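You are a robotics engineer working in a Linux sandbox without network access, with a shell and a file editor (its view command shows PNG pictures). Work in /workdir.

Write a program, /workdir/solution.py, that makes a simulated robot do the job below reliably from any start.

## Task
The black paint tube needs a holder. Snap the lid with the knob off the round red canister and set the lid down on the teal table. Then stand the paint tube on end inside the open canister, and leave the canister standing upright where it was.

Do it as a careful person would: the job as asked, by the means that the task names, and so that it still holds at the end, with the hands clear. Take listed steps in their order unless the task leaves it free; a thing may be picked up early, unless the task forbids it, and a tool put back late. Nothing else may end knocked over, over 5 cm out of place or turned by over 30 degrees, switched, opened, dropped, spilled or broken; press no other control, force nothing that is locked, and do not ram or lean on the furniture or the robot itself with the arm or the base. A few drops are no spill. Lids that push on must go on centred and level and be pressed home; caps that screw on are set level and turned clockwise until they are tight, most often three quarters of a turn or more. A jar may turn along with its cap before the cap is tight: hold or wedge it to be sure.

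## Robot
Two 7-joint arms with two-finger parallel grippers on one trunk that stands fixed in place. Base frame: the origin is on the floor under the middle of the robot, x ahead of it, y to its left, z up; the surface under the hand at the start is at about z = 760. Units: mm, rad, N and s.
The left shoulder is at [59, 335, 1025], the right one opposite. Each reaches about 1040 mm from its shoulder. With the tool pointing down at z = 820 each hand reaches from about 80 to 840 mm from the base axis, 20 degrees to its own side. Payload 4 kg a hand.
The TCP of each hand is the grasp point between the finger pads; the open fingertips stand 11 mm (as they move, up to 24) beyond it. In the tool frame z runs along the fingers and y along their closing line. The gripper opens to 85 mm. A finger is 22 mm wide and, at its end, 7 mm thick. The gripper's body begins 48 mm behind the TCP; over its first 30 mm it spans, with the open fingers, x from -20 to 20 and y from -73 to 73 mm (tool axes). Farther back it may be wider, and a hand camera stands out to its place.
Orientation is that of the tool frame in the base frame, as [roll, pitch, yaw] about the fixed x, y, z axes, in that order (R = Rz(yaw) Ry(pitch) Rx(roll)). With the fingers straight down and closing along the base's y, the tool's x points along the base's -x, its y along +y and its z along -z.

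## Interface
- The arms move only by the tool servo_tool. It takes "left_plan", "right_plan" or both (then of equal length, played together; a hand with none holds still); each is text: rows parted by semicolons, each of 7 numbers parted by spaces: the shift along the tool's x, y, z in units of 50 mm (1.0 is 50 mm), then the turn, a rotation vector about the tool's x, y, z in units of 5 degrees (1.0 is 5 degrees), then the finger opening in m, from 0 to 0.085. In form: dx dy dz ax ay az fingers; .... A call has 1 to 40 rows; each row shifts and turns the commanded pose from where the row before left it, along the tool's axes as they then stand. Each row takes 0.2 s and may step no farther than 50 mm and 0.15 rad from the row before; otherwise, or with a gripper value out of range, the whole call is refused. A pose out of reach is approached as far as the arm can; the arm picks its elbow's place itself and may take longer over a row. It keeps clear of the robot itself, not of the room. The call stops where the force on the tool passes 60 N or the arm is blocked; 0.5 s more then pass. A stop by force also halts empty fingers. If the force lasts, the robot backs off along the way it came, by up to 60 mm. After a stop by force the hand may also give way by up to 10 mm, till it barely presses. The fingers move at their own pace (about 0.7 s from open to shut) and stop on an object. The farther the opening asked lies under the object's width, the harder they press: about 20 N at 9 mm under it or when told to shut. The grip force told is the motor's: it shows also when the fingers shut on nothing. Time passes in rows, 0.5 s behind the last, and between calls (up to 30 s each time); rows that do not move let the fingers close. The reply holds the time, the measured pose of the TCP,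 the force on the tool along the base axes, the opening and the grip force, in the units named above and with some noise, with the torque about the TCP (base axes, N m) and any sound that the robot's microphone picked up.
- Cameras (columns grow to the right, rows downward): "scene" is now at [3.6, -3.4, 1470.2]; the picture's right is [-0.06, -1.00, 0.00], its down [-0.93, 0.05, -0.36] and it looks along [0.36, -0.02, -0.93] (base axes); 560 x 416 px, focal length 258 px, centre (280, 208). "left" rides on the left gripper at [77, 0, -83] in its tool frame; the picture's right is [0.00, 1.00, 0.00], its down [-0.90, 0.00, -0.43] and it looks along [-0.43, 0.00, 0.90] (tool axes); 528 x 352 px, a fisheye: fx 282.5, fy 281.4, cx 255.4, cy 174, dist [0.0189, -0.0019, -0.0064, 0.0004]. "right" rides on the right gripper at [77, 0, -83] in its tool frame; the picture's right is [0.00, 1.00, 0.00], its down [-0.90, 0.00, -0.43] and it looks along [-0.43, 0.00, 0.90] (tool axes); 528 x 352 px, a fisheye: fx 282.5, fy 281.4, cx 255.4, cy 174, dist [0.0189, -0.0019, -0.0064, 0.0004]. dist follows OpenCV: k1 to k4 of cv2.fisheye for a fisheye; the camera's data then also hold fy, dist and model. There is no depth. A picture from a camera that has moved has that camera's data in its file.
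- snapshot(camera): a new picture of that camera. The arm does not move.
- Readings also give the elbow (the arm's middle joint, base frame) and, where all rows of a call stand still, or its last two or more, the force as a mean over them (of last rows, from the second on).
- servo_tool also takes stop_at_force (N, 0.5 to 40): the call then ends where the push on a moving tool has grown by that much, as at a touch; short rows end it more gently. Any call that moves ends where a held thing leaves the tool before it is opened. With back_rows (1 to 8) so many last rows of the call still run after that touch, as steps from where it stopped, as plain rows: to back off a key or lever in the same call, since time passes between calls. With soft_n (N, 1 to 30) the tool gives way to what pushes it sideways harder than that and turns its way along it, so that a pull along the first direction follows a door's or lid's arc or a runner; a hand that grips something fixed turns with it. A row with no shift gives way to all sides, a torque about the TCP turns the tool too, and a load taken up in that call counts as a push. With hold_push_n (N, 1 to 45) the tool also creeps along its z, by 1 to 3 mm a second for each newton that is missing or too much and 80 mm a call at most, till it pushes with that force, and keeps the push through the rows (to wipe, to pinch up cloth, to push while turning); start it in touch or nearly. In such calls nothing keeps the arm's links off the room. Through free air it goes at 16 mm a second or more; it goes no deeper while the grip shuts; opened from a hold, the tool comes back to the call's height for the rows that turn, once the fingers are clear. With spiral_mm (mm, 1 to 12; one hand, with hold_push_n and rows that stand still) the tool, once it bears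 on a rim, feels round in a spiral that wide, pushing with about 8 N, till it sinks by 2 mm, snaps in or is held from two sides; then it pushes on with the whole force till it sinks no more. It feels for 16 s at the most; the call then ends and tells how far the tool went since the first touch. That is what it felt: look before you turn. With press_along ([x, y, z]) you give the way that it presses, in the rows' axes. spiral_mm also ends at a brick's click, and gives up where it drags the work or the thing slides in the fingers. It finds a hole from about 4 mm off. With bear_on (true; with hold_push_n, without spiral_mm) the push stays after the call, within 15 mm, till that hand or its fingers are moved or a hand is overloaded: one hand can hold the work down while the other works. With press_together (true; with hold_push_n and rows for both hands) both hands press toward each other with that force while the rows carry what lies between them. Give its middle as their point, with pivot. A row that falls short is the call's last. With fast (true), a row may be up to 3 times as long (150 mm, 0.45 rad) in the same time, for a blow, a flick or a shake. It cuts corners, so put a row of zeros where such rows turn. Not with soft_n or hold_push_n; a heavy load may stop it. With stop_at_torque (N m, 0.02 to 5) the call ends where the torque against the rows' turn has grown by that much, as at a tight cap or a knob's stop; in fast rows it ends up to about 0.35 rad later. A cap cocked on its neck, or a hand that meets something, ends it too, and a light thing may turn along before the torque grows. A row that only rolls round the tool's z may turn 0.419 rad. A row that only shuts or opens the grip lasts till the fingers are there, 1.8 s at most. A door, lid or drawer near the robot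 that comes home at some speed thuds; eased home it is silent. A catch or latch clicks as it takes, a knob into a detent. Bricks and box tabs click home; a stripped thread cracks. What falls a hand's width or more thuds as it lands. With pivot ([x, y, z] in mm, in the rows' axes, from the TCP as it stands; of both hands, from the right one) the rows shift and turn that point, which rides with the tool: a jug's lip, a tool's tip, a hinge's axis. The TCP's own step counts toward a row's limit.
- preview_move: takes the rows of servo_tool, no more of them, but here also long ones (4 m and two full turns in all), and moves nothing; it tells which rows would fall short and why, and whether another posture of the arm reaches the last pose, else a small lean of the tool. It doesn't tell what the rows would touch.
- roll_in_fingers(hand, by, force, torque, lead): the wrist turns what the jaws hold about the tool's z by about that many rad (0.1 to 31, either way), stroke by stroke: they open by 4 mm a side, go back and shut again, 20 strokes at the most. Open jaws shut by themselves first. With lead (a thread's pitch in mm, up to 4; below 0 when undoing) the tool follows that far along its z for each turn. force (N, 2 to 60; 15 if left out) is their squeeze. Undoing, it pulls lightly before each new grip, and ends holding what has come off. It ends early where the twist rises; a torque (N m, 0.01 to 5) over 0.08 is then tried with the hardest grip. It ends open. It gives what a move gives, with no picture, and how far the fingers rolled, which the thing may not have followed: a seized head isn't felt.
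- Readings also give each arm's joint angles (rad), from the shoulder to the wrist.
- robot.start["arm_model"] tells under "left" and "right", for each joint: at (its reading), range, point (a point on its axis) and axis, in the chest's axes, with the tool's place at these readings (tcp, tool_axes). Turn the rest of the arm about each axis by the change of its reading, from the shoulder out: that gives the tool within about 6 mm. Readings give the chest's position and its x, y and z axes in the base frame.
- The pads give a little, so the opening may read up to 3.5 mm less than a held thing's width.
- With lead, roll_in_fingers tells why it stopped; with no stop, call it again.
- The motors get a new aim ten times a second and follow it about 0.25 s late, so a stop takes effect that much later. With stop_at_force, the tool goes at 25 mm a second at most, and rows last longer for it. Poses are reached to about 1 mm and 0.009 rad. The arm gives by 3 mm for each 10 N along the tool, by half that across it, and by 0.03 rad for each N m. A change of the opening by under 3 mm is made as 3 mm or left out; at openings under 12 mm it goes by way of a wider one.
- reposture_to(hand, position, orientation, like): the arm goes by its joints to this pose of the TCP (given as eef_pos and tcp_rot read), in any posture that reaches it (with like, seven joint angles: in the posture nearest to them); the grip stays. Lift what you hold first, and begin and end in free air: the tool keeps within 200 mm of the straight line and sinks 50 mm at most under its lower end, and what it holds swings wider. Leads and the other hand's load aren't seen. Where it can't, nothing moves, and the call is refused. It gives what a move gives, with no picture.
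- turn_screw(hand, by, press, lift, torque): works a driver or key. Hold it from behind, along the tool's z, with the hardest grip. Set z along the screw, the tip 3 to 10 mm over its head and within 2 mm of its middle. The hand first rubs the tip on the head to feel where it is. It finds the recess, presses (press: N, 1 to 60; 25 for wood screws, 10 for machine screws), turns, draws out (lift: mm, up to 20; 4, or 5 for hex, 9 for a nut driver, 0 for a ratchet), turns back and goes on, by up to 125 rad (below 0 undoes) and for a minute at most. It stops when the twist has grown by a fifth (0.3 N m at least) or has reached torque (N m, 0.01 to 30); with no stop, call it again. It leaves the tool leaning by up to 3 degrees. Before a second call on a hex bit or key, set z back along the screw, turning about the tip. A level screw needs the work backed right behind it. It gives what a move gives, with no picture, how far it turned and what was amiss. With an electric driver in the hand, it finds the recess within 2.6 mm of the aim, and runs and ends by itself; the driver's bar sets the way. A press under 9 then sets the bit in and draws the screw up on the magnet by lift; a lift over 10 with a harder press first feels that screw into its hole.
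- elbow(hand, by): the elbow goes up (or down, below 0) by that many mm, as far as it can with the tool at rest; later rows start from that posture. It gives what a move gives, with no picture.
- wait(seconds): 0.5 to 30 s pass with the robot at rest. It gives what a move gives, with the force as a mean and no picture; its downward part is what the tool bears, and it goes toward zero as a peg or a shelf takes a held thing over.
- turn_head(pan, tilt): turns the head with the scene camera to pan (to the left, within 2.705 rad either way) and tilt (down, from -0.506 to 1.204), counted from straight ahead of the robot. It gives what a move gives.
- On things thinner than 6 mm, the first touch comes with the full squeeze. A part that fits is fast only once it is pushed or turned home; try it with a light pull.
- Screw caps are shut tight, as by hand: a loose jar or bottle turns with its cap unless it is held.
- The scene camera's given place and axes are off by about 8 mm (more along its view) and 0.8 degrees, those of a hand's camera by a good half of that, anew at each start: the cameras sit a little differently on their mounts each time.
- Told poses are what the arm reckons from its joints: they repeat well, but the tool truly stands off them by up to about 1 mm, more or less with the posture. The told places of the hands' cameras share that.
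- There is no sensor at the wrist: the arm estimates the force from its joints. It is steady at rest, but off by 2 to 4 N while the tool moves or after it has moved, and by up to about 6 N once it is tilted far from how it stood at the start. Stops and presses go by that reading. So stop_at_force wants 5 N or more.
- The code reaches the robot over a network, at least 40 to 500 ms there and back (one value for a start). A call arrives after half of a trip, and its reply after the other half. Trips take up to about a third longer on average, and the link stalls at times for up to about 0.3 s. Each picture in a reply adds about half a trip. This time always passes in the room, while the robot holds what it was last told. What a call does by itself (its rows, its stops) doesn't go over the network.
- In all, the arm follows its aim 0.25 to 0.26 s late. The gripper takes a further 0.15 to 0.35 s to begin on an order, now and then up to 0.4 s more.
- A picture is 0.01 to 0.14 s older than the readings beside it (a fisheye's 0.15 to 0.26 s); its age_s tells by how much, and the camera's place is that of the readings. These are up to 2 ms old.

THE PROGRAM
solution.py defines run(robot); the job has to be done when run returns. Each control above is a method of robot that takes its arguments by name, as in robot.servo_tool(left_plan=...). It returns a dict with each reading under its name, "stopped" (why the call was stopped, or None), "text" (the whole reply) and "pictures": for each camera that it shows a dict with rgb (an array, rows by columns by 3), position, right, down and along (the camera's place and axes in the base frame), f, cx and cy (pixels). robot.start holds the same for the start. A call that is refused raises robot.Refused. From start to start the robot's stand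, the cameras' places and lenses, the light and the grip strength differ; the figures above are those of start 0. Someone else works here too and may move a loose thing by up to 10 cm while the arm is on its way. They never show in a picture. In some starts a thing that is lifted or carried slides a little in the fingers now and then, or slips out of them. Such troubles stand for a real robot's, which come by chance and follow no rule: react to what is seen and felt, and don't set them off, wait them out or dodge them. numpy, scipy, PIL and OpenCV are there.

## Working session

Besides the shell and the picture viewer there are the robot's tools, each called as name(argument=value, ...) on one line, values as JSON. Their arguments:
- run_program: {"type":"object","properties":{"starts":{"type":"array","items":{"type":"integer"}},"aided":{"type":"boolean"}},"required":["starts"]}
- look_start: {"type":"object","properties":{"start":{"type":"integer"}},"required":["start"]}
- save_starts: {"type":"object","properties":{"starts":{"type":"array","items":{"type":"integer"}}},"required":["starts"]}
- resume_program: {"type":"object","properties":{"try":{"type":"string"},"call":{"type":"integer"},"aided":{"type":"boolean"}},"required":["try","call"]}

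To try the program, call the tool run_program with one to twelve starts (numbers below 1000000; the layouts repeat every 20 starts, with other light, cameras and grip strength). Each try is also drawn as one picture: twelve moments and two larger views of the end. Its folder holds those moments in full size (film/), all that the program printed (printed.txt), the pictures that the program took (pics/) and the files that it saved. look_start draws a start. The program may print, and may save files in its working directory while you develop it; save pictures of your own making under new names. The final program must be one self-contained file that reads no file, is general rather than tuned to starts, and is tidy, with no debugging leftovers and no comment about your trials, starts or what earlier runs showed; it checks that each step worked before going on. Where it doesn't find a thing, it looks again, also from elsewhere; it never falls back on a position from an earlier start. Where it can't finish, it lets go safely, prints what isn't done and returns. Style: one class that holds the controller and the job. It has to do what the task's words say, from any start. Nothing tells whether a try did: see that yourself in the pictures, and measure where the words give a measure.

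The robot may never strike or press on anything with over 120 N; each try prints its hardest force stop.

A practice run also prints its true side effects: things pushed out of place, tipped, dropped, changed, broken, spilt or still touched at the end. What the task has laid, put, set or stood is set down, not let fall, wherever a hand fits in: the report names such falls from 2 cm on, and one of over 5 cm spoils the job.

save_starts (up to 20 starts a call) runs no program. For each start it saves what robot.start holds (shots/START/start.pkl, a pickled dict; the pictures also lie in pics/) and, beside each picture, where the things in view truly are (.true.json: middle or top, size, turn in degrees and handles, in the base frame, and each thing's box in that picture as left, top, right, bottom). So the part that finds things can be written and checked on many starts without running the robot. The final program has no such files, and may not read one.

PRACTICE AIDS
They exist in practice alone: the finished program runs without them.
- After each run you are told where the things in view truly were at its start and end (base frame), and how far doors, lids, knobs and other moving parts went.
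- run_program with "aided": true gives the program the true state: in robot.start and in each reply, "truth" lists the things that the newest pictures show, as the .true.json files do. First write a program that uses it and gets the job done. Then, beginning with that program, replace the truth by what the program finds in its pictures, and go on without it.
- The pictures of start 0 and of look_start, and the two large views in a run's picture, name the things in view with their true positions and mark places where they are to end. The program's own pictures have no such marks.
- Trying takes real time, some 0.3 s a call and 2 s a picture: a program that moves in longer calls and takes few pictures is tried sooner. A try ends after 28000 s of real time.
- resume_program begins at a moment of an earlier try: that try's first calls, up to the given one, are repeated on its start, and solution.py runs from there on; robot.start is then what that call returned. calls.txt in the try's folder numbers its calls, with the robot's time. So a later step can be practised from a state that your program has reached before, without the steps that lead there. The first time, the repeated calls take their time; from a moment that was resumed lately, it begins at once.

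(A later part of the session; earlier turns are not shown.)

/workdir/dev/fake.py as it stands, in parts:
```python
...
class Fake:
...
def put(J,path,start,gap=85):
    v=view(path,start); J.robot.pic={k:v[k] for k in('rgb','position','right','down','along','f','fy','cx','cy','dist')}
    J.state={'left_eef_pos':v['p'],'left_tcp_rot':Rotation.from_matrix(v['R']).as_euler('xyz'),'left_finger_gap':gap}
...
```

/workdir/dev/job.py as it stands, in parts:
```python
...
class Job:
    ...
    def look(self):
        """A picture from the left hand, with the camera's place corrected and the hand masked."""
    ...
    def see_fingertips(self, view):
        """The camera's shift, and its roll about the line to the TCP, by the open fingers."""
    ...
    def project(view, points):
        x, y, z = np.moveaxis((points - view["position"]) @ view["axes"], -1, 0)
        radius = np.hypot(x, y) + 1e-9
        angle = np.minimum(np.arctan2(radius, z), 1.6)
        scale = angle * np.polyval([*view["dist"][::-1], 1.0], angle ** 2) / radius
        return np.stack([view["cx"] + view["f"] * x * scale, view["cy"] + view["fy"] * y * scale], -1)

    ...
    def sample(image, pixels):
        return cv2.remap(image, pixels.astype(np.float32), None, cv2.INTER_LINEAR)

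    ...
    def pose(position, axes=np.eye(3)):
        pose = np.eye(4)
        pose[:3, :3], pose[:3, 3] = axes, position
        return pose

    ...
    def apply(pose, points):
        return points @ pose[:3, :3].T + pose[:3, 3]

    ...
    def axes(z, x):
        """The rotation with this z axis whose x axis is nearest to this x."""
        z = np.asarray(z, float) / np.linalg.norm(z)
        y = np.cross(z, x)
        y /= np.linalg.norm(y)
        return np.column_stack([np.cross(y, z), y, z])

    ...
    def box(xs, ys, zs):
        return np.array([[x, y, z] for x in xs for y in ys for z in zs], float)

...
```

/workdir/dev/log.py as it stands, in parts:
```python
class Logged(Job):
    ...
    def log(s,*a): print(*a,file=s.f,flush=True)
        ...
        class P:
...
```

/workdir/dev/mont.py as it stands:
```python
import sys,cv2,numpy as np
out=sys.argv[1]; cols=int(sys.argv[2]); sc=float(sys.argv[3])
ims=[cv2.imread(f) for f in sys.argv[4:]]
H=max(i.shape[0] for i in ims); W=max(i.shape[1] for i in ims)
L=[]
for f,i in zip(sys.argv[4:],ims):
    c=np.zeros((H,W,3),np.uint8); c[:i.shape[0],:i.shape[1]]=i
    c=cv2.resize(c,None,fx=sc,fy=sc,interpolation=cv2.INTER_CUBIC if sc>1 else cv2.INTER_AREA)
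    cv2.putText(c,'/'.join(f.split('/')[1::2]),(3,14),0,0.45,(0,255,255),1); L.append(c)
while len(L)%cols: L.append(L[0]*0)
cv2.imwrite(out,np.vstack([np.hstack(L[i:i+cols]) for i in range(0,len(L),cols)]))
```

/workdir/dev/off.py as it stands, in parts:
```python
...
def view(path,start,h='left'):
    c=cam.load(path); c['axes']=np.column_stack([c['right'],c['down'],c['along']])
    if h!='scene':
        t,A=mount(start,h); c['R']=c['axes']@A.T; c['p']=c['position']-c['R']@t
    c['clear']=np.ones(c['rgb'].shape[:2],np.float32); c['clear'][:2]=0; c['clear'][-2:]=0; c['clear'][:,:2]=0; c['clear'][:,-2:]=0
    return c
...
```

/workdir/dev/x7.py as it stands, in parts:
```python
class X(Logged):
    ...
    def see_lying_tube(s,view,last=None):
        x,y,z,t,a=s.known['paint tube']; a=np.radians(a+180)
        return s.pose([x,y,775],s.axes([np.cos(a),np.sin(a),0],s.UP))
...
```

```bash
cd /workdir; sed -n 298,535p dev/job.py
```

```text
    def home_in(self, name, thing, see, grip):
        """Hover over the thing until a close look agrees with the one before; return its pose."""
        for _ in range(self.ATTEMPTS):
            self.travel(self.shifted(grip(thing), 80 * self.UP))
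            seen = see(self.look(), thing)
            if seen is None:
                seen = self.search(name, see, thing[:3, 3])
            elif self.apart(grip(seen), grip(thing)) < 18:
                return seen
            thing = seen
        raise RuntimeError(f"the {name} could not be made out from close by")

    def reach(self, grip, opening):
        self.opening["left"] = opening
        self.move(self.shifted(grip, 45 * self.UP))
        if self.move(grip, step=5, touch=8):
            raise RuntimeError("the fingers met something on their way down")

    def confirm(self, name, thing, see, leeway):
        seen = see(self.look(), thing)
        if seen is None or self.apart(seen, thing) > leeway:
            raise RuntimeError(f"the {name} is not between the fingers")

    def grasp(self, name, thing, narrowest, widest):
        self.set_fingers(0.0)
        self.held_width = self.state["left_finger_gap"]
        if not narrowest < self.held_width < widest:
            self.release()
            raise RuntimeError(f"the fingers did not close on the {name}")
        self.handled.add(name)
        self.picked_at, self.hold = self.hand(), np.linalg.inv(self.hand()) @ thing

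    def release(self):
        self.hold = None
        self.set_fingers(min(self.held_width + 24, self.OPEN))

    def check_load(self, stopped):
        if self.hold is None:
            return
        if stopped:
            self.state = self.robot.wait(seconds=0.5)
        if self.state["left_finger_gap"] < self.held_width / 3:
            self.hold = None
            raise RuntimeError("what the hand held has slipped out")

    # ------------------------------------------------------------------ moving

    def hand(self, side="left"):
        turn = Rotation.from_euler("xyz", self.state[f"{side}_tcp_rot"])
        return self.pose(self.state[f"{side}_eef_pos"], turn.as_matrix())

    def rows(self, goal, step=40.0, side="left"):
        start = self.hand(side)
        shift = goal[:3, 3] - start[:3, 3]
        turn = Rotation.from_matrix(start[:3, :3].T @ goal[:3, :3]).as_rotvec()
        count = 1 + int(max(np.linalg.norm(shift) / step, np.linalg.norm(turn) / 0.1))
        rows = []
        for i in range(count):
            axes = start[:3, :3] @ Rotation.from_rotvec(turn * i / count).as_matrix()
            row = [*(shift @ axes / count / 50), *(np.degrees(turn) / count / 5),
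                   self.opening[side] / 1000]
            rows.append(" ".join(f"{value:.5f}" for value in row))
        return rows

    def play(self, rows, side="left", **options):
        """Run the rows; tell why they were stopped, if they were."""
        for first in range(0, len(rows), 40):
            plan = {f"{side}_plan": "; ".join(rows[first:first + 40])}
            self.state = self.robot.servo_tool(**plan, **options)
            if self.state["stopped"]:
                return self.state["stopped"]
        return None

    def move(self, goal, step=40.0, touch=None):
        """Go straight to the goal. With touch (N), stop at a contact and tell if there was one."""
        stopped = self.play(self.rows(goal, step), **({"stop_at_force": touch} if touch else {}))
        self.check_load(stopped)
        if stopped and not touch:
            raise RuntimeError(f"the arm was stopped: {stopped}")
        if not stopped and np.linalg.norm(self.hand()[:3, 3] - goal[:3, 3]) > 12:
            raise RuntimeError("the arm fell short of a pose")
        return bool(stopped)

    def rise(self, height):
        if self.height(self.hand()) < height - 5:
            self.move(self.at_height(self.hand(), height))

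    def travel(self, goal):
        """Go to the goal over the things on the table, opening an empty hand once it is clear."""
        if self.turn_between(self.hand(), goal) > 0.7:
            self.reposture(self.at_height(goal, self.TURNING_HEIGHT))
        height = max(190, self.height(goal))
        self.rise(height)
        if self.hold is None:
            self.opening["left"] = self.OPEN
        self.move(self.at_height(goal, height))
        if self.height(goal) < height:
            self.move(goal)

    def reposture(self, goal):
        """Go by the joints, high over the table, ending in the arm's usual elbow-up posture."""
        self.rise(self.TURNING_HEIGHT)
        if self.hold is None and self.opening["left"] < self.OPEN:
            self.set_fingers(self.OPEN)
        angles = Rotation.from_matrix(goal[:3, :3]).as_euler("xyz")
        yaw = (np.arctan2(-goal[1, 0], -goal[0, 0]) + 1.4) % (2 * np.pi) - 1.4
        posture = [*self.POSTURE[:6], float(np.clip(self.POSTURE[6] - yaw, -3, 3))]
        self.state = self.robot.reposture_to(hand="left", position=goal[:3, 3].tolist(),
                                             orientation=angles.tolist(), like=posture)
        self.check_load(self.state["stopped"])
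        if self.state["stopped"]:
            raise RuntimeError(f"the arm was stopped: {self.state['stopped']}")

    def set_fingers(self, opening):
        self.opening["left"] = opening
        self.play([f"0 0 0 0 0 0 {opening / 1000:.5f}"] * 3)

    # ------------------------------------------------------------------ finding things

    def look(self):
        """A picture from the left hand, with the camera's place corrected and the hand masked."""
        view = dict(self.robot.snapshot(camera="left")["pictures"]["left"])
        view["hand"] = self.hand()
        told = self.pose(view["position"], np.transpose([view[k] for k in ("right", "down", "along")]))
        camera = view["hand"] @ self.mount @ np.linalg.inv(view["hand"]) @ told
        view["position"], view["axes"] = camera[:3, 3], camera[:3, :3]
        red, green, blue = cv2.split(cv2.GaussianBlur(view["rgb"].astype(np.float32), (0, 0), 0.7))
        view["red"] = np.clip((red - green) / (red + green + 30), -0.15, 0.2)
        view["yellow"] = (green - blue) / (green + blue + 30)
        view["dark"] = -np.log(np.maximum(red, green) + 30)
        view["whole"] = view["clear"] = np.pad(np.ones_like(red[2:-2, 2:-2]), 2)
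        gripper = self.gripper(self.state["left_finger_gap"])
        view = self.masked(view, [self.apply(view["hand"], part) for part in gripper])
        self.views = self.views[-1:] + [view]
        return view

    def see_fingertips(self, view):
        """The camera's shift, and its roll about the line to the TCP, by the open fingers."""
        half = self.OPEN / 2
        pads = [self.box((-9.6, 9.6), (s * half, s * (half + 7.6)), (-26, 11)) for s in (-1, 1)]
        links = [np.vstack([self.box((-8, 16), (s * 46, s * 60), (2,)),
                            self.box((-8, 20), (s * 46, s * 80), (-30,))]) for s in (-1, 1)]
        links.append(self.box((-25, 15), (-60, 60), (-20, -35)))
        view = dict(view, clear=view["whole"])
        line = self.apply(np.linalg.inv(view["hand"]), view["position"])

        def mount(x):
            roll = np.radians(x[3]) * line / np.linalg.norm(line)
            return self.pose(x[:3], Rotation.from_rotvec(roll).as_matrix())

        def seen(x, parts):
            return [self.apply(view["hand"] @ np.linalg.inv(mount(x)), part) for part in parts]

        for shift in sorted(self.box((0, -8, 8), (0, -5, 5), (0, -9, 9)), key=np.linalg.norm):
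            x = np.append(shift, 0)
            for reach in (16, 12, 6, 3, 3):
                x, trust = self.fit([self.masked(view, seen(x, links))], "dark", x, (reach,),
                                    lambda x: seen(x, pads), lambda x: x[3:], in_view=0.2)
            if trust > 0.88 and np.linalg.norm(x[:3]) < 25 and abs(x[3]) < 1.5:
                return mount(x)
        return None

    def gripper(self, gap):
        """Convex parts that cover the fingers and their links, in the tool frame."""
        half, tip = gap / 2, 11 + 12.5 * np.sqrt(max(0.0, 1 - (gap / self.OPEN) ** 2))
        parts = []
        for s in (-1, 1):
            pad = self.box((-12, 12), (s * (half - 1.5), s * (half + 9)), (tip + 2, tip - 38))
            parts.append(np.vstack([pad, self.box((-12, 14), (s * (half + 16),), (tip - 10,)),
                                    self.box((-12, 20), (s * (half + 25),), (-35,))]))
            parts.append(self.box((-12, 20), (s * (half + 5), s * 80), (tip - 32, -48)))
        return parts

    def see_lid(self, view, last=None):
        """The lid's pose: the middle of its edge, with z toward the knob."""
        lid = self.see_level_lid(view)
        return self.see_fallen_lid(view, last) if lid is None and "lid" in self.handled else lid

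    def see_level_lid(self, view):
        best, best_trust = None, 0.65
        for model, edge in ((self.closed_model, self.SEAT), (self.lid_model, 0.0)):
            for x, y, _ in self.candidates(view, "red", edge + 10, 0, 43):
                place, _ = self.fit([view], "red", (x, y), (12, 6),
                                    lambda x: [model + [*x, self.TABLE]])
                foot, trust = self.fit([view], "red", (*place, self.TABLE), (6, 3, 3),
                                       lambda x: [model + x], lambda x: [0.1 * (x[2] - self.TABLE)])
                distance = view["position"][2] - self.TABLE - edge
                if abs(foot[2] - self.TABLE) < (distance / 80) ** 2:
                    foot = np.append(place, self.TABLE)
                if trust > best_trust and self.TABLE <= foot[2] < self.TABLE + 25:
                    lid = self.see_knob(view, self.pose(foot + edge * self.UP))
                    if lid is not None:
                        best, best_trust = lid, trust
        return best

    def see_fallen_lid(self, view, last):
        """A lid that lies askew or on its knob. One picture leaves its tilt in doubt, so the
        one before is fitted with it."""
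        def lying(x):
            return self.pose(x[:3], Rotation.from_rotvec([*np.radians(x[3:]), 0]).as_matrix())

        places = [(x, y, self.TABLE + height) for height in (30, self.RIM)
                  for x, y, _ in self.candidates(view, "red", height, 0, 38)]
        if last is not None:
            places.append(last[:3, 3])
        best, best_trust = None, 0.75
        for place in places:
            for tilt in ((25, 0), (-25, 0), (0, 25), (0, -25)):
                x, trust = self.fit(self.views, "red", (*place, *tilt), (16, 8, 3, 3),
                                    lambda x: [self.apply(lying(x), self.skirt_model)], in_view=0.6)
                face = self.apply(lying(x), 0.6 * self.skirt_model)[None]
                red = max(np.median(self.sample(each["red"], self.project(each, face)))
                          for each in self.views)
                if trust > best_trust and red > 0.15 and 0 < self.height(lying(x)) < self.RIM + 40:
                    best, best_trust = lying(x), trust
        if best is None:
            return None
        edge = self.pose(-self.SKIRT * self.UP)
        lid = self.see_knob(view, best @ edge)
        return best @ np.diag([1, -1, -1, 1]) @ edge if lid is None else lid

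    def see_knob(self, view, lid):
        """The lid's pose, centred on the wooden knob that is seen near its middle."""
        offsets = np.dstack(np.meshgrid(np.arange(-24.0, 25), np.arange(-24.0, 25), [self.KNOB]))
        pixels = self.project(view, self.apply(lid, offsets))
        yellow, red = self.sample(view["yellow"], pixels), self.sample(view["red"], pixels)
        wood = (yellow > np.median(yellow) + 0.06) & (red > 0.02)
        count, labels, stats, _ = cv2.connectedComponentsWithStats(wood.astype(np.uint8))
        if count < 2:
            return None
        label = 1 + stats[1:, cv2.CC_STAT_AREA].argmax()
        _, _, width, length, area = stats[label]
        if area < 150 or max(width, length) > 34:
            return None
        return lid @ self.pose(offsets[labels == label].mean(0) - self.KNOB * self.UP)

    def see_canister(self, view):
        """The middle of the foot of the open, upright canister."""
```

```bash
cd /workdir; cat dev/log.py dev/mk.sh dev/lg.sh dev/fake.py dev/x6.py dev/x4.py; cat dev/t23.py; ls; ls runs 2>/dev/null | tail -20
```

```text
class Logged(Job):
    def __init__(s, robot):
        super().__init__(robot)
        s.f=open('log.txt','w'); s.known={}; s.n=0
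        np.set_printoptions(precision=1,suppress=True,linewidth=200)
        s.note(robot.start)
    def log(s,*a): print(*a,file=s.f,flush=True)
    def note(s,r):
        for t in r.get('truth',[]):
            if t['name'] in('canister','lid','paint tube','gift box','stapler'):
                v=np.array(t['centre']+[t['tilt'],t['yaw']]); o=s.known.get(t['name'])
                if o is None or np.abs(o-v).max()>0.5:
                    s.log('      TRUE',t['name'],v); s.known[t['name']]=v
    def rep(s,what):
        ex=[l[:110] for l in s.state['text'].split('\n') if not l.startswith(('left_','right_','chest','head','clock','left joints','right joints'))]
        s.log(f"t={s.state['clock']:.1f}",what,s.hand()[:3,3],s.hand()[:3,2].round(2).tolist(),'gap',s.state['left_finger_gap'],'q',np.array(s.state['left_joint angles']),ex or '')
        s.note(s.state)
    def play(s,*a,**k):
        r=super().play(*a,**k); s.rep('play'); return r
    def reposture(s,*a,**k):
        try: return super().reposture(*a,**k)
        finally: s.rep('repo')
    def look(s):
        real=s.robot.snapshot
        class P:
            def snapshot(_,**k):
                r=real(**k); s.note(r); return r
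        rb=s.robot; s.robot=P()
        try: v=super().look()
        finally: s.robot=rb
        s.n+=1; s.log('   look',s.n,'cal',s.mount[:3,3]); return v
    def measure_hold(s):
        h=s.hold; v=super().measure_hold(); P=v['hand']@s.hold
        s.log('   hold',P[:3,3],'lean',np.degrees(-P[:3,2]),'FAILED' if h is s.hold else ''); return v
    def canister_is_below(s,view):
        r=super().canister_is_below(view)
        view = s.masked(view, [s.apply(view["hand"] @ s.hold, 1.1 * s.tube_model)])
        disc = s.solid([(40, 0, radius, radius) for radius in range(6, 40, 4)])
        pixels = s.project(view, (s.canister + disc)[None])
        red = s.sample(view["red"], pixels)[s.sample(view["clear"], pixels) > 0.99]
        s.log('   below',r,len(red),len(red) and np.percentile(red,[3,10,50]).round(3).tolist()); return r
    def take_lid(s,lid):
        g=s.lid_grip(lid); s.log('   take',g[:3,3],'yaw',round(np.degrees(np.arctan2(-g[1,0],-g[0,0]))),'crowd',round(s.crowding(g),3),'ontable',s.is_on_table(lid)); super().take_lid(lid)
    def see_free_spot(s,view,lid):
        r=super().see_free_spot(view,lid); cv2.imwrite(f'bare{s.n}.png',(255*s.bare[::-1,::-1]).astype(np.uint8)); s.log('   spot',r); return r
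    def let_go(s):
        s.log('LETGO'); super().let_go()
def _wrap(n):
    def f(s,*a,**k):
        r=getattr(Job,n)(s,*a,**k)
        s.log('  ',n,r if r is None or r.ndim==1 else (r[:3,3],np.degrees(r[:3,2]),round(float(np.degrees(np.arctan2(r[1,2],r[0,2]))),1))); return r
    setattr(Logged,n,f)
for _n in('see_level_lid','see_fallen_lid','see_canister','see_lying_tube','see_standing_tube'): _wrap(_n)
def run(robot):
    Logged(robot).run()
#!/bin/sh
cd /workdir; cat dev/job.py dev/log.py $* > solution.py; python3 -c "import ast;ast.parse(open('solution.py').read())"
#!/bin/sh
# compact log view: lg.sh RUN [from] [to]
sed -n "${2:-1},${3:-\$}p" /workdir/runs/$1/log.txt | grep -v ' look ' | sed 's/ q \[[^]]*\]//; s/array//g; s/stopped in row/row/; s/ (left hand)//; s/the force on the tool changed.*/force/' | tr -s ' ' | sed 's/\[ /[/g' | cut -c1-150
from off import *
import job,time
class Fake:
    Refused=KeyError
    def __init__(s): s.start={}
    def snapshot(s,camera): return {'pictures':{'left':s.pic}}
def mk(): return job.Job(Fake())
def put(J,path,start,gap=85):
    v=view(path,start); J.robot.pic={k:v[k] for k in('rgb','position','right','down','along','f','fy','cx','cy','dist')}
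    J.state={'left_eef_pos':v['p'],'left_tcp_rot':Rotation.from_matrix(v['R']).as_euler('xyz'),'left_finger_gap':gap}
def axis_of(t):
    a=np.radians(t['yaw']); b=np.radians(t['tilt']); return a,b

def cal(J,path,s):
    put(J,path,s); J.mount=J.see_fingertips(J.look())
class X(Logged):
    def get_ready(s):
        super().get_ready()
        s.handled|={'lid','paint tube'}; s.canister=np.array([*s.known['canister'][:2],760.])
    def remove_lid(s): pass
def run(robot): X(robot).run()
class X(Logged):
    """lays the tube down anew with another heading, then does the tube step"""
    def run(s):
        s.persist(s.get_ready); s.persist(s.remove_lid)
        k=int(abs(s.robot.start['left_eef_pos'][0]*100)); rng=np.random.default_rng(k)
        s.TUBE_GRIP_DIP=np.pi/2; s.take_tube()
        a=np.radians(HEAD[k%len(HEAD)]+rng.uniform(-15,15))
        p=s.canister[:2]+[rng.uniform(-45,-10),rng.uniform(-270,-150)]
        new=s.pose([*p,775],s.axes([np.cos(a),np.sin(a),0],s.UP))
        print('laid',p.round(),round(np.degrees(a)))
        G=s.tube_grip(new); s.travel(s.shifted(G,40*s.UP)); s.move(s.shifted(G,-10*s.UP),step=4,touch=6); s.release(); s.let_go()
        del s.TUBE_GRIP_DIP; s.log('=====')
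        print(s.persist(s.stand_tube))
HEAD=[20,60,100,140,180,215,260]
def run(robot):
    try: X(robot).run()
    except Exception as e: print('crash',repr(e))
from t22 import *
def models(J):
    tail=np.array([-14.5,0,-69.3]); ax=np.array([0,0,42])-tail
    return {'n':J.tube_model,'f':Rotation.from_rotvec(np.pi*ax/np.linalg.norm(ax)).apply(J.tube_model-tail)+tail}
def ly(J,x): return J.pose([x[0],x[1],775],J.axes([np.cos(x[2]),np.sin(x[2]),0],J.UP))
def test(run,s,names,true):
    J,V=views(run,s,names); a=np.radians(true[2]); d=np.array([np.cos(a),np.sin(a)])
    for (n,g),v in zip(names,V):
        o=[]
        for k,m in models(J).items():
            for off in(-6,6):
                x,t=J.fit([v],'dark',(*(true[:2]+off*d),a),(12,6,3,3),lambda x:[J.apply(ly(J,x),m)]); o.append('%s %.2f ax %5.1f'%(k,t,(x[:2]-true[:2])@d))
        print(run,n,round(v['hand'][2,3]-760),*o,sep=' | ')
    return J,V
J,V=test('035_start29',29,[('117',85),('120',85),('123',85),('126',60),('141',85),('144',60)],np.array([380,-95,-17]))
test('034_start29',29,[('069',85),('074',85),('078',60)],np.array([378,-96,113]))
P=[os.path.basename(p)[:3] for p in sorted(glob.glob('runs/033_start29/pics/*_left.png'))]; print(P)
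test('033_start29',29,[(P[-3],85),(P[-2],85),(P[-1],60)],np.array([379,-140,-20]))
J.tube_model=models(J)['f']; show(J,V[1:],ly(J,[380,-95,np.radians(-17)]),'v/a.png')
dev
pics
runs
shots
solution.py
start0
v
026_start21
026_start23
026_start34
026_start35
027_start35
028_start23
029_start35
030_start35
031_start21
032_start19
033_start28
033_start29
033_start30
033_start36
033_start37
033_start38
033_start39
034_start29
035_start29
036_start29
```

```bash
cd /workdir; cat dev/t20.py dev/t21.py dev/t22.py; cat dev/off.py | head -40; ls runs | tr '\n' ' '
```

```text
from fake import *
from multiprocessing import Pool
class T(job.Job):
    def fit(s,*a,**k):
        r=super().fit(*a,**k); s.all.append((r[1],r[0])); return r
def one(run):
    s=int(run.split('start')[1]); P=sorted(glob.glob(run+'/pics/*_left.png'))
    l=open(run+'/log.txt').read()
    if 'TRUE paint tube' not in l or len(P)<8 or not P[1].endswith('005_left.png'): return None
    c=np.array(l.split('TRUE paint tube [')[1].split(']')[0].split(),float)[:2]
    J=T(Fake()); J.all=[]
    for p in P[1:3]:
        put(J,p,s); m=J.see_fingertips(J.look())
        if m is not None: J.mount=m; break
    L=J.pose([*c,775],J.axes([np.cos(np.radians(-20)),np.sin(np.radians(-20)),0],J.UP)); out={}
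    for p in P:
        v=view(p,s); h=v['p'][2]-760
        kind='grip' if h<35 and np.linalg.norm(v['p'][:2]-c)<50 else 'hover' if 100<h<115 and np.linalg.norm(v['p'][:2]-c)<50 else 'far' if np.linalg.norm(v['p']-[350,100,1080])<3 else None
        if kind is None or kind in out: continue
        put(J,p,s,60.4 if kind=='grip' else 85); J.all=[]; r=J.see_lying_tube(J.look(),None if kind=='far' else L)
        right=[t for t,x in J.all if np.hypot(*(x[:2]-c))<10 and np.cos(x[2]+.35)>.98]; wrong=[t for t,x in J.all if np.hypot(*(x[:2]-c))>40]; near=[t for t,x in J.all if np.hypot(*(x[:2]-c))<=40 and not(np.hypot(*(x[:2]-c))<10 and np.cos(x[2]+.35)>.98)]
        out[kind]=(max(right+[0]),max(near+[0]),max(wrong+[0]))
    return s,out
runs={}
for run in sorted(glob.glob('runs/01[3-9]_start*')+glob.glob('runs/02[0-6]_start*')+glob.glob('runs/033_start*')):
    if os.path.exists(run+'/pics/005_left.png') and len(glob.glob(run+'/pics/*_left.png'))>9: runs.setdefault(int(run.split('start')[1]),run)
R=[r for r in Pool(2).map(one,list(runs.values())) if r]
for k in('far','hover','grip'):
    A=np.array([(s,*o[k]) for s,o in R if k in o]); print(k,len(A))
    for j,nm in((1,'right low'),(2,'near high'),(3,'wrong high')):
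        i=np.argsort(A[:,j]*(1 if j==1 else -1))[:7]; print('  ',nm,[(int(A[q,0]),round(float(A[q,j]),2)) for q in i])
from fake import *
from multiprocessing import Pool
class T(job.Job):
    def fit(s,*a,**k):
        r=super().fit(*a,**k)
        if getattr(s,'skip',None) is not None and np.hypot(*(r[0][:2]-s.skip))<45: return r[0],0.0
        s.all.append(r); return r
def one(run):
    s=int(run.split('start')[1]); P=sorted(glob.glob(run+'/pics/*_left.png'))
    l=open(run+'/log.txt').read()
    if 'TRUE paint tube' not in l: return []
    c=np.array(l.split('TRUE paint tube [')[1].split(']')[0].split(),float)[:2]
    J=T(Fake()); J.all=[]; cal_=None
    put(J,f'shots/{s}/pics/000_left.png',s); m=J.see_fingertips(J.look())
    if m is not None: J.mount=m
    out=[]; done=[]
    for p in P[::-1]:
        v=view(p,s)
        if abs(v['p'][2]-1080)>3 or any(np.linalg.norm(v['p']-d)<20 for d in done): continue
        done.append(v['p']); put(J,p,s); J.all=[]; J.skip=c; r=J.see_lying_tube(J.look())
        if r is not None: out.append((round(float(max(t for x,t in J.all if np.hypot(*(x[:2]-r[:2,3]))<.01)),2),p,r[:2,3].round().tolist()))
    return out+[len(done)]
runs={}
for run in ['runs/027_start35','runs/024_start34']+sorted(glob.glob('runs/01[4-9]_start*')+glob.glob('runs/02[0-3]_start*')+glob.glob('runs/033_start3[689]')):
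    runs.setdefault(int(run.split('start')[1]),run)
R=sum(Pool(2).map(one,list(runs.values())),[]); print(sum(r for r in R if type(r) is int),'views')
for r in sorted(r for r in R if type(r) is not int)[::-1][:15]: print(r)
from fake import *
def views(run,s,names):
    J=mk(); cal(J,f'runs/033_start{s}/pics/005_left.png',s); V=[]
    for n,g in names: put(J,f'runs/{run}/pics/{n}_left.png',s,g); V.append(J.look())
    return J,V
def lying(J,x):
    a=np.radians(x[2]); return J.pose([x[0],x[1],760+x[3]],J.axes([np.cos(a),np.sin(a),0],J.UP)@Rotation.from_euler('zy',[x[5],x[4]],degrees=True).as_matrix())
def show(J,V,P,out):
    ims=[]
    for v in V:
        im=cv2.resize(v['rgb'][:,:,::-1],None,fx=2,fy=2,interpolation=cv2.INTER_CUBIC); c=J.project(v,P[:3,3])
        for u in J.outline(v,J.apply(P,J.tube_model))[1]: cv2.circle(im,tuple(np.round((u+.5)*2-.5).astype(int).tolist()),1,(0,255,255),-1)
        x0=int(np.clip(2*c[0]-170,0,1056-340)); ims.append(im[:640,x0:x0+340])
    cv2.imwrite(out,np.hstack(ims))
if __name__=='__main__':
    print([os.path.basename(p)[:3] for p in sorted(glob.glob('runs/035_start29/pics/*_left.png'))][10:22])
    J,V=views('035_start29',29,[('115',85),('117',85),('120',85),('123',60)])
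    for g in([380,-95,-17,15,0,0],[380,-95,-17,5.5,15,180]):
        x,t=J.fit(V,'dark',g,(12,6,3,3),lambda x:[J.apply(lying(J,x),J.tube_model)]); print(x,t)
    show(J,V,lying(J,x),'v/a.png')
import numpy as np, cv2, json, pickle, glob, os, sys
sys.path.insert(0,'/workdir/dev')
from vis import *
import cam
np.set_printoptions(precision=1,suppress=True,linewidth=170)
def mount(start,h='left'):
    D=pickle.load(open(f'/workdir/shots/{start}/start.pkl','rb')); c=D['pictures'][h]
    R=Rotation.from_euler('xyz',D[h+'_tcp_rot']).as_matrix(); A=np.column_stack([c['right'],c['down'],c['along']])
    return R.T@(np.array(c['position'])-D[h+'_eef_pos']),R.T@A
def view(path,start,h='left'):
    c=cam.load(path); c['axes']=np.column_stack([c['right'],c['down'],c['along']])
    if h!='scene':
        t,A=mount(start,h); c['R']=c['axes']@A.T; c['p']=c['position']-c['R']@t
    c['clear']=np.ones(c['rgb'].shape[:2],np.float32); c['clear'][:2]=0; c['clear'][-2:]=0; c['clear'][:,:2]=0; c['clear'][:,-2:]=0
    return c
def draw(v,d,sc=2):
    im=cv2.resize(v['rgb'][:,:,::-1],None,fx=sc,fy=sc,interpolation=cv2.INTER_CUBIC)
    if 'uv' in d:
      for u,e,k,s in zip(d['uv'],d['edge'],d['use'],d['seen']):
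        if s: cv2.circle(im,tuple(np.round((u+.5)*sc-.5).astype(int).tolist()),1,(0,255,255),-1)
        if k: cv2.circle(im,tuple(np.round((e+.5)*sc-.5).astype(int).tolist()),1,(255,0,255),-1)
    return im
def truths(run):
    out={}
    pics=sorted(p for p in glob.glob(run+'/pics/*.png') if not os.path.basename(p).startswith('000'))
    for i,p in enumerate(pics):
        r=pickle.load(open(f'{run}/{i+1}.pkl','rb')); out[os.path.basename(p)]=r
    return out
def pads(gap=85):
    return [box((-9.6,9.6),(s*gap/2,s*(gap/2+7.6)),(-26,11)) for s in(-1,1)]
def blank(v,m,clouds):
    for c in clouds: cv2.fillConvexPoly(m,np.round(outline(v,c@v['R'].T+v['p'],60)[1]).astype(np.int32),0)
def calib(v,dbg=None):
    f=darkness(v['rgb'])
    shape=lambda x:[(c-x)@v['R'].T+v['p'] for c in pads()]
    x=np.zeros(3)
    for reach in(24,12,6,3,3):
        clear=v['clear'].copy()
        blank(v,clear,[np.vstack([box((-8,16),(s*46,s*60),(2,)),box((-8,20),(s*46,s*80),(-30,))])-x for s in(-1,1)]+[box((-25,15),(-60,60),(-20,-35))-x])
        x,q,seen=fit(v,f,shape,x,reach=(reach,),least=0.2,clear=clear,dbg=dbg,count=100)
002_start0 003_start0 004_start0 005_start1 005_start2 005_start3 006_start0 007_start1 007_start2 007_start3 007_start4 007_start5 007_start6 009_start3 010_start3 011_start10 011_start11 011_start12 011_start5 011_start6 011_start7 011_start8 011_start9 012_start13 013_start13 013_start14 013_start15 013_start16 013_start17 013_start18 013_start19 014_start13 014_start15 014_start18 014_start19 014_start20 014_start21 014_start22 014_start23 014_start24 014_start25 014_start26 014_start27 015_start19 015_start21 016_start19 016_start21 016_start22 016_start23 016_start24 017_start19 017_start21 017_start23 018_start19 018_start21 018_start23 019_start21 020_start19 021_start21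 022_start23 023_start21 024_start28 024_start29 024_start30 024_start31 024_start32 024_start33 024_start34 024_start35 025_start34 026_start19 026_start21 026_start23 026_start34 026_start35 027_start35 028_start23 029_start35 030_start35 031_start21 032_start19 033_start28 033_start29 033_start30 033_start36 033_start37 033_start38 033_start39 034_start29 035_start29 036_start29 
```

View /workdir/start0/pics/000_left.png

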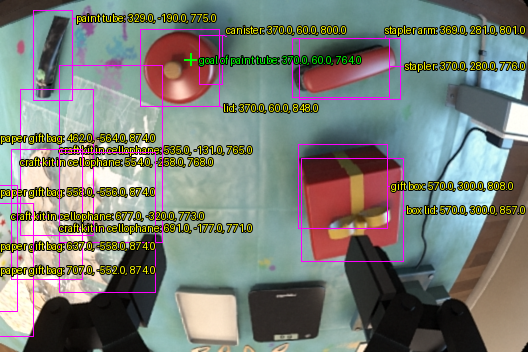

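```bash
cd /workdir; time python3 dev/t21.py; time python3 dev/t20.py
```

```text
52 views
(0.65, 'runs/027_start35/pics/479_left.png', [363.0, 322.0])
(0.64, 'runs/014_start21/pics/086_left.png', [866.0, 291.0])
(0.62, 'runs/033_start36/pics/036_left.png', [314.0, 325.0])
far 19
   right low [(19, 0.74), (37, 0.74), (34, 0.75), (22, 0.76), (38, 0.77), (27, 0.77), (24, 0.78)]
   near high [(35, 0.77), (30, 0.72), (39, 0.72), (26, 0.72), (18, 0.71), (36, 0.71), (13, 0.71)]
   wrong high [(32, 0.83), (21, 0.78), (29, 0.72), (13, 0.69), (27, 0.67), (37, 0.65), (18, 0.63)]
hover 10
   right low [(37, 0.88), (28, 0.93), (29, 0.93), (38, 0.93), (36, 0.94), (39, 0.96), (32, 0.97)]
   near high [(36, 0.68), (29, 0.64), (38, 0.64), (28, 0.63), (39, 0.62), (37, 0.62), (35, 0.59)]
   wrong high [(30, 0.47), (32, 0.44), (34, 0.44), (29, 0.4), (39, 0.39), (35, 0.38), (36, 0.0)]
grip 15
   right low [(34, 0.84), (22, 0.86), (27, 0.87), (19, 0.87), (39, 0.9), (26, 0.9), (13, 0.91)]
   near high [(28, 0.69), (38, 0.65), (39, 0.65), (29, 0.63), (36, 0.61), (37, 0.56), (27, 0.54)]
   wrong high [(13, 0.44), (18, 0.37), (29, 0.37), (39, 0.19), (22, 0.0), (24, 0.0), (19, 0.0)]
real	0m21.462s
user	0m36.983s
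sys	0m0.478s

real	0m13.518s
user	0m26.166s
sys	0m0.406s
```

```bash
cd /workdir; cat > dev/t24.py <<'EOF'
from fake import *
from multiprocessing import Pool
class T(job.Job):
    def fit(s,*a,**k):
        r=super().fit(*a,**k); s.all.append(r); return r
def ly(J,x): return J.pose([x[0],x[1],775],J.axes([np.cos(x[2]),np.sin(x[2]),0],J.UP))
def one(run):
    s=int(run.split('start')[1]); P=sorted(glob.glob(run+'/pics/*_left.png'))
    if not os.path.exists(run+'/log.txt'): return []
    l=open(run+'/log.txt').read()
    if 'TRUE paint tube' not in l: return []
    C=np.array([np.array(x.split(']')[0].split(),float)[:2] for x in l.split('TRUE paint tube [')[1:]])
    J=T(Fake()); J.all=[]
    put(J,f'shots/{s}/pics/000_left.png',s); m=J.see_fingertips(J.look())
    if m is not None: J.mount=m
    out=[]; done=[]
    for p in P[::-1]:
        v=view(p,s)
        if (abs(v['p'][2]-1080)>3 and not run.endswith('29')) or v['p'][2]<850 or any(np.linalg.norm(v['p']-d)<20 for d in done): continue
        done.append(v['p']); put(J,p,s); J.all=[]; V=J.look(); J.see_lying_tube(V)
        for x,t in J.all:
            if t<0.55: continue
            f=lambda ys,k='red':J.sample(V[k],J.project(V,J.apply(ly(J,x),J.box((0,),ys,np.arange(-55,60,5)))[None]))
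            ring=np.median(f((-28,-24,24,28),'dark'))
            out.append((np.linalg.norm(C-x[:2],axis=1).min()<25,round(t,2),round((f((-8,0,8))>.15).mean(),2),round((f(range(-28,29,4))>.15).mean(),2),round(float(np.median(f((-8,0,8),'dark'))-ring),2),round(float(np.percentile(f((-8,0,8),'red'),75)),2),x[:2].round().tolist(),round(v['p'][2]-760),p[5:-9]))
    return out
runs={}
for run in ['runs/027_start35','runs/024_start34','runs/035_start29']+sorted(glob.glob('runs/01[4-9]_start*')+glob.glob('runs/02[0-6]_start*')+glob.glob('runs/033_start3[689]')):
    runs.setdefault(int(run.split('start')[1]),run)
R=sum(Pool(2).map(one,list(runs.values())+['runs/036_start29','runs/034_start29']),[]); pickle.dump(R,open('v/t24.pkl','wb'))
T_=[r for r in R if r[0] and r[1]>.62]; F=[r for r in R if not r[0]]
print(len(T_),len(F))
for j in(2,3,4,5): print('true',j,np.percentile([r[j] for r in T_],[0,5,50,95,100]).round(2).tolist())
for r in sorted(F,key=lambda r:-r[1])[:45]: print(*r[1:])
EOF
time python3 dev/t24.py
```

```text
128 57
true 2 [0.0, 0.0, 0.0, 0.0, 0.0]
true 3 [0.0, 0.0, 0.0, 0.01, 0.03]
true 4 [-1.65, 0.48, 0.72, 0.77, 0.84]
true 5 [-0.03, -0.02, -0.0, 0.02, 0.03]
0.85 0.3 0.35 0.64 0.2 [416.0, 324.0] 320 024_start32/pics/035
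0.79 0.29 0.32 0.52 0.19 [417.0, 322.0] 320 024_start32/pics/035
0.78 0.3 0.34 0.67 0.2 [414.0, 321.0] 320 014_start25/pics/037
0.78 0.29 0.31 0.53 0.19 [414.0, 320.0] 320 014_start25/pics/037
0.76 0.3 0.33 0.62 0.2 [415.0, 323.0] 320 014_start21/pics/076
0.72 0.3 0.33 0.66 0.2 [415.0, 324.0] 321 036_start29/pics/098
0.7 0.32 0.3 0.51 0.19 [416.0, 321.0] 320 014_start21/pics/076
0.69 0.14 0.22 0.37 -0.01 [418.0, 320.0] 320 035_start29/pics/325
0.69 0.3 0.33 0.66 0.2 [416.0, 324.0] 320 035_start29/pics/323
0.68 0.29 0.3 0.5 0.2 [416.0, 322.0] 321 036_start29/pics/098
0.68 0.3 0.34 0.6 0.2 [414.0, 324.0] 320 034_start29/pics/223
0.67 0.29 0.3 0.5 0.19 [417.0, 322.0] 320 035_start29/pics/323
0.67 0.0 0.0 0.78 0.01 [242.0, -123.0] 320 014_start27/pics/036
0.67 0.0 0.0 0.85 -0.01 [244.0, -122.0] 320 033_start39/pics/033
0.67 0.32 0.3 0.5 0.19 [415.0, 322.0] 320 034_start29/pics/223
0.65 0.12 0.19 0.4 -0.0 [363.0, 322.0] 321 027_start35/pics/479
0.65 0.04 0.24 0.6 0.0 [417.0, 324.0] 320 035_start29/pics/325
0.65 0.0 0.0 0.05 -0.04 [425.0, -222.0] 107 035_start29/pics/294
0.64 0.19 0.22 0.5 0.03 [413.0, 335.0] 320 035_start29/pics/141
0.64 0.0 0.0 0.06 -0.01 [866.0, 291.0] 319 014_start21/pics/086
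0.64 0.0 0.0 0.84 0.02 [247.0, -124.0] 320 024_start31/pics/034
0.63 0.0 0.0 0.04 -0.01 [866.0, 266.0] 319 014_start21/pics/086
0.63 0.0 0.0 0.84 0.02 [243.0, -127.0] 320 033_start36/pics/034
0.63 0.0 0.0 0.13 -0.0 [864.0, 282.0] 320 034_start29/pics/223
0.63 0.0 0.0 0.06 -0.0 [866.0, 260.0] 320 034_start29/pics/223
0.62 0.33 0.36 0.65 0.2 [366.0, 322.0] 320 014_start13/pics/036
0.62 0.0 0.0 0.17 0.02 [823.0, 208.0] 320 024_start28/pics/010
0.62 0.32 0.34 0.53 0.2 [365.0, 322.0] 320 024_start33/pics/033
0.62 0.2 0.22 0.71 0.11 [304.0, 357.0] 320 033_start36/pics/036
0.62 0.17 0.21 0.45 0.03 [314.0, 325.0] 320 033_start36/pics/036
0.61 0.0 0.0 0.82 0.0 [248.0, -121.0] 320 024_start34/pics/005
0.61 0.0 0.0 0.8 -0.02 [246.0, -122.0] 320 033_start38/pics/120
0.61 0.16 0.21 0.45 -0.0 [414.0, 332.0] 320 036_start29/pics/100
0.6 0.0 0.0 0.8 -0.0 [245.0, -124.0] 320 014_start19/pics/037
0.6 0.41 0.36 0.56 0.2 [365.0, 324.0] 320 014_start22/pics/037
0.6 0.0 0.0 0.08 0.01 [862.0, 256.0] 320 014_start25/pics/037
0.59 0.26 0.24 0.67 0.16 [403.0, 364.0] 320 035_start29/pics/325
0.59 0.16 0.21 0.43 -0.01 [415.0, 330.0] 320 034_start29/pics/225
0.58 0.33 0.24 0.73 0.18 [400.0, 366.0] 320 035_start29/pics/323
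0.58 0.0 0.0 0.87 -0.01 [246.0, -133.0] 320 014_start18/pics/037
0.58 0.0 0.0 0.85 0.01 [244.0, -125.0] 320 014_start23/pics/037
0.58 0.0 0.0 0.11 0.01 [862.0, 258.0] 320 014_start25/pics/035
0.57 0.62 0.41 0.49 0.2 [366.0, 323.0] 320 014_start13/pics/034
0.57 0.0 0.0 0.12 0.01 [861.0, 269.0] 320 014_start25/pics/037
0.57 0.0 0.0 0.45 -0.02 [775.0, 100.0] 320 024_start31/pics/010
real	0m32.262s
user	0m59.500s
sys	0m0.575s
```

```bash
cd /workdir; grep -n 'see_standing\|TRUE paint\|below\|LETGO' runs/036_start29/log.txt | cut -c1-140 | head -40; cat runs/036_start29/printed.txt; ls runs/036_start29/pics | grep left.png | tr '\n' ' '; sed -n 1,200p runs/036_start29/calls.txt | grep -n snapshot | cut -c1-60 | head -40
```

```text
2:      TRUE paint tube [378. -96. 765. 165. -67.]
27:      TRUE paint tube [378. -96. 796. 165. -67.]
29:      TRUE paint tube [379. -97. 985. 164. -68.]
31:      TRUE paint tube [379. -96. 986. 164. 163.]
33:      TRUE paint tube [377. -97. 924. 164. 162.]
35:      TRUE paint tube [378. -96. 799. 164. 162.]
37:      TRUE paint tube [ 377. -100.  765.  165.  163.]
38:LETGO
45:   see_standing_tube None
61:      TRUE paint tube [ 377. -100.  766.  165.  163.]
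63:      TRUE paint tube [ 377. -100.  796.  165.  163.]
65:      TRUE paint tube [ 377. -101.  988.  165.  163.]
67:      TRUE paint tube [ 397.   33.  976.  106. -103.]
69:      TRUE paint tube [ 398.   32.  940.  106. -105.]
70:      TRUE paint tube [ 397.   32.  939.  106. -104.]
73:      TRUE paint tube [ 415.  101.  934.  106. -103.]
76:      TRUE paint tube [ 416.  101.  934.  106. -105.]
78:      TRUE paint tube [ 415.  103.  847.  105. -101.]
79:      TRUE paint tube [ 416.  103.  847.  105. -102.]
82:      TRUE paint tube [ 417.  103.  843.  105. -102.]
84:      TRUE paint tube [ 417.  102.  834.  105. -102.]
85:      TRUE paint tube [ 417.  103.  834.  105. -102.]
89:      TRUE paint tube [421. 124. 834.  88.  80.]
91:      TRUE paint tube [420. 121. 833.  90.  86.]
95:   see_standing_tube None
96:LETGO
Setback: what the hand held has slipped out
Setback: the paint tube is not seen standing in the canister
Not done: standing the paint tube in the canister.
058_left.png 060_left.png 062_left.png 065_left.png 070_left.png 074_left.png 092_left.png 095_left.png 098_left.png 100_left.png 103_left.png 107_left.png 114_left.png 116_left.png 120_left.png 125_left.png 130_left.png 4:4 19.7 s snapshot
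6:6 20.8 s snapshot
8:8 22.3 s snapshot
10:10 24.1 s snapshot
13:13 28.4 s snapshot
24:24 48.2 s snapshot
27:27 52.1 s snapshot
29:29 55.8 s snapshot
32:32 59.2 s snapshot
35:35 63.9 s snapshot
45:45 81.9 s snapshot
47:47 83.3 s snapshot
49:49 84.8 s snapshot
51:51 87.4 s snapshot
55:55 96.3 s snapshot
58:58 100.3 s snapshot
72:72 127.4 s snapshot
75:75 131.7 s snapshot
77:77 133.2 s snapshot
79:79 135.8 s snapshot
82:82 138.9 s snapshot
85:85 142.8 s snapshot
91:91 154.3 s snapshot
93:93 155.6 s snapshot
96:96 160.8 s snapshot
100:100 164.9 s snapshot
105:105 170.4 s snapshot
```

```bash
cd /workdir; P=runs/036_start29/pics; python3 dev/mont.py v/a.png 3 0.9 $P/114_left.png $P/116_left.png $P/120_left.png $P/125_left.png $P/130_left.png runs/026_start19/pics/$(ls runs/026_start19/pics | grep left.png | tail -1); sh dev/lg.sh 036_start29 60 100
```

```text
t=145.2 play [345.8 -90.5 787.3] [0.4, -0.13, -0.91] gap 35.5 
 TRUE paint tube [377. -100. 766. 165. 163.]
t=146.6 play [345.8 -90. 817.8] [0.4, -0.13, -0.91] gap 35.5 
 TRUE paint tube [377. -100. 796. 165. 163.]
t=148.4 play [345.3 -91.3 1010.6] [0.4, -0.13, -0.91] gap 35.5 
 TRUE paint tube [377. -101. 988. 165. 163.]
t=153.4 repo [402.6 54.3 1009.9] [-0.23, -0.87, -0.43] gap 35.5 
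 TRUE paint tube [397. 33. 976. 106. -103.]
t=154.2 play [403.1 53.8 973. ] [-0.22, -0.87, -0.43] gap 35.5 
 TRUE paint tube [398. 32. 940. 106. -105.]
 TRUE paint tube [397. 32. 939. 106. -104.]
t=155.5 play [420.3 121.9 967. ] [-0.23, -0.87, -0.44] gap 35.5 
 TRUE paint tube [415. 101. 934. 106. -103.]
t=156.5 play [421.7 122.2 967.5] [-0.22, -0.87, -0.43] gap 35.5 
 TRUE paint tube [416. 101. 934. 106. -105.]
t=160.7 play [420. 122.4 881. ] [-0.23, -0.87, -0.44] gap 35.2 
 TRUE paint tube [415. 103. 847. 105. -101.]
 TRUE paint tube [416. 103. 847. 105. -102.]
t=161.7 play [421.2 122.3 876.2] [-0.23, -0.87, -0.43] gap 35.2 
 TRUE paint tube [417. 103. 843. 105. -102.]
t=163.8 play [421.6 122.1 867.6] [-0.23, -0.87, -0.43] gap 35.2 ['row 7: force
 TRUE paint tube [417. 102. 834. 105. -102.]
 TRUE paint tube [417. 103. 834. 105. -102.]
t=166.8 play [421.6 122.1 867.7] [-0.23, -0.87, -0.44] gap 60.0 
 TRUE canister [420. 111. 800. 0. 90.]
 TRUE paint tube [421. 124. 834. 88. 80.]
t=168.0 play [439.4 192.1 902.9] [-0.22, -0.87, -0.44] gap 60.0 
 TRUE paint tube [420. 121. 833. 90. 86.]
t=169.0 play [439.3 192.2 959.4] [-0.22, -0.87, -0.44] gap 60.0 
t=170.3 play [439.3 192. 960.4] [-0.23, -0.87, -0.44] gap 85.2 
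 see_standing_tube None
LETGO
t=171.6 play [439.1 191.8 969.7] [-0.23, -0.87, -0.43] gap 85.2 
```

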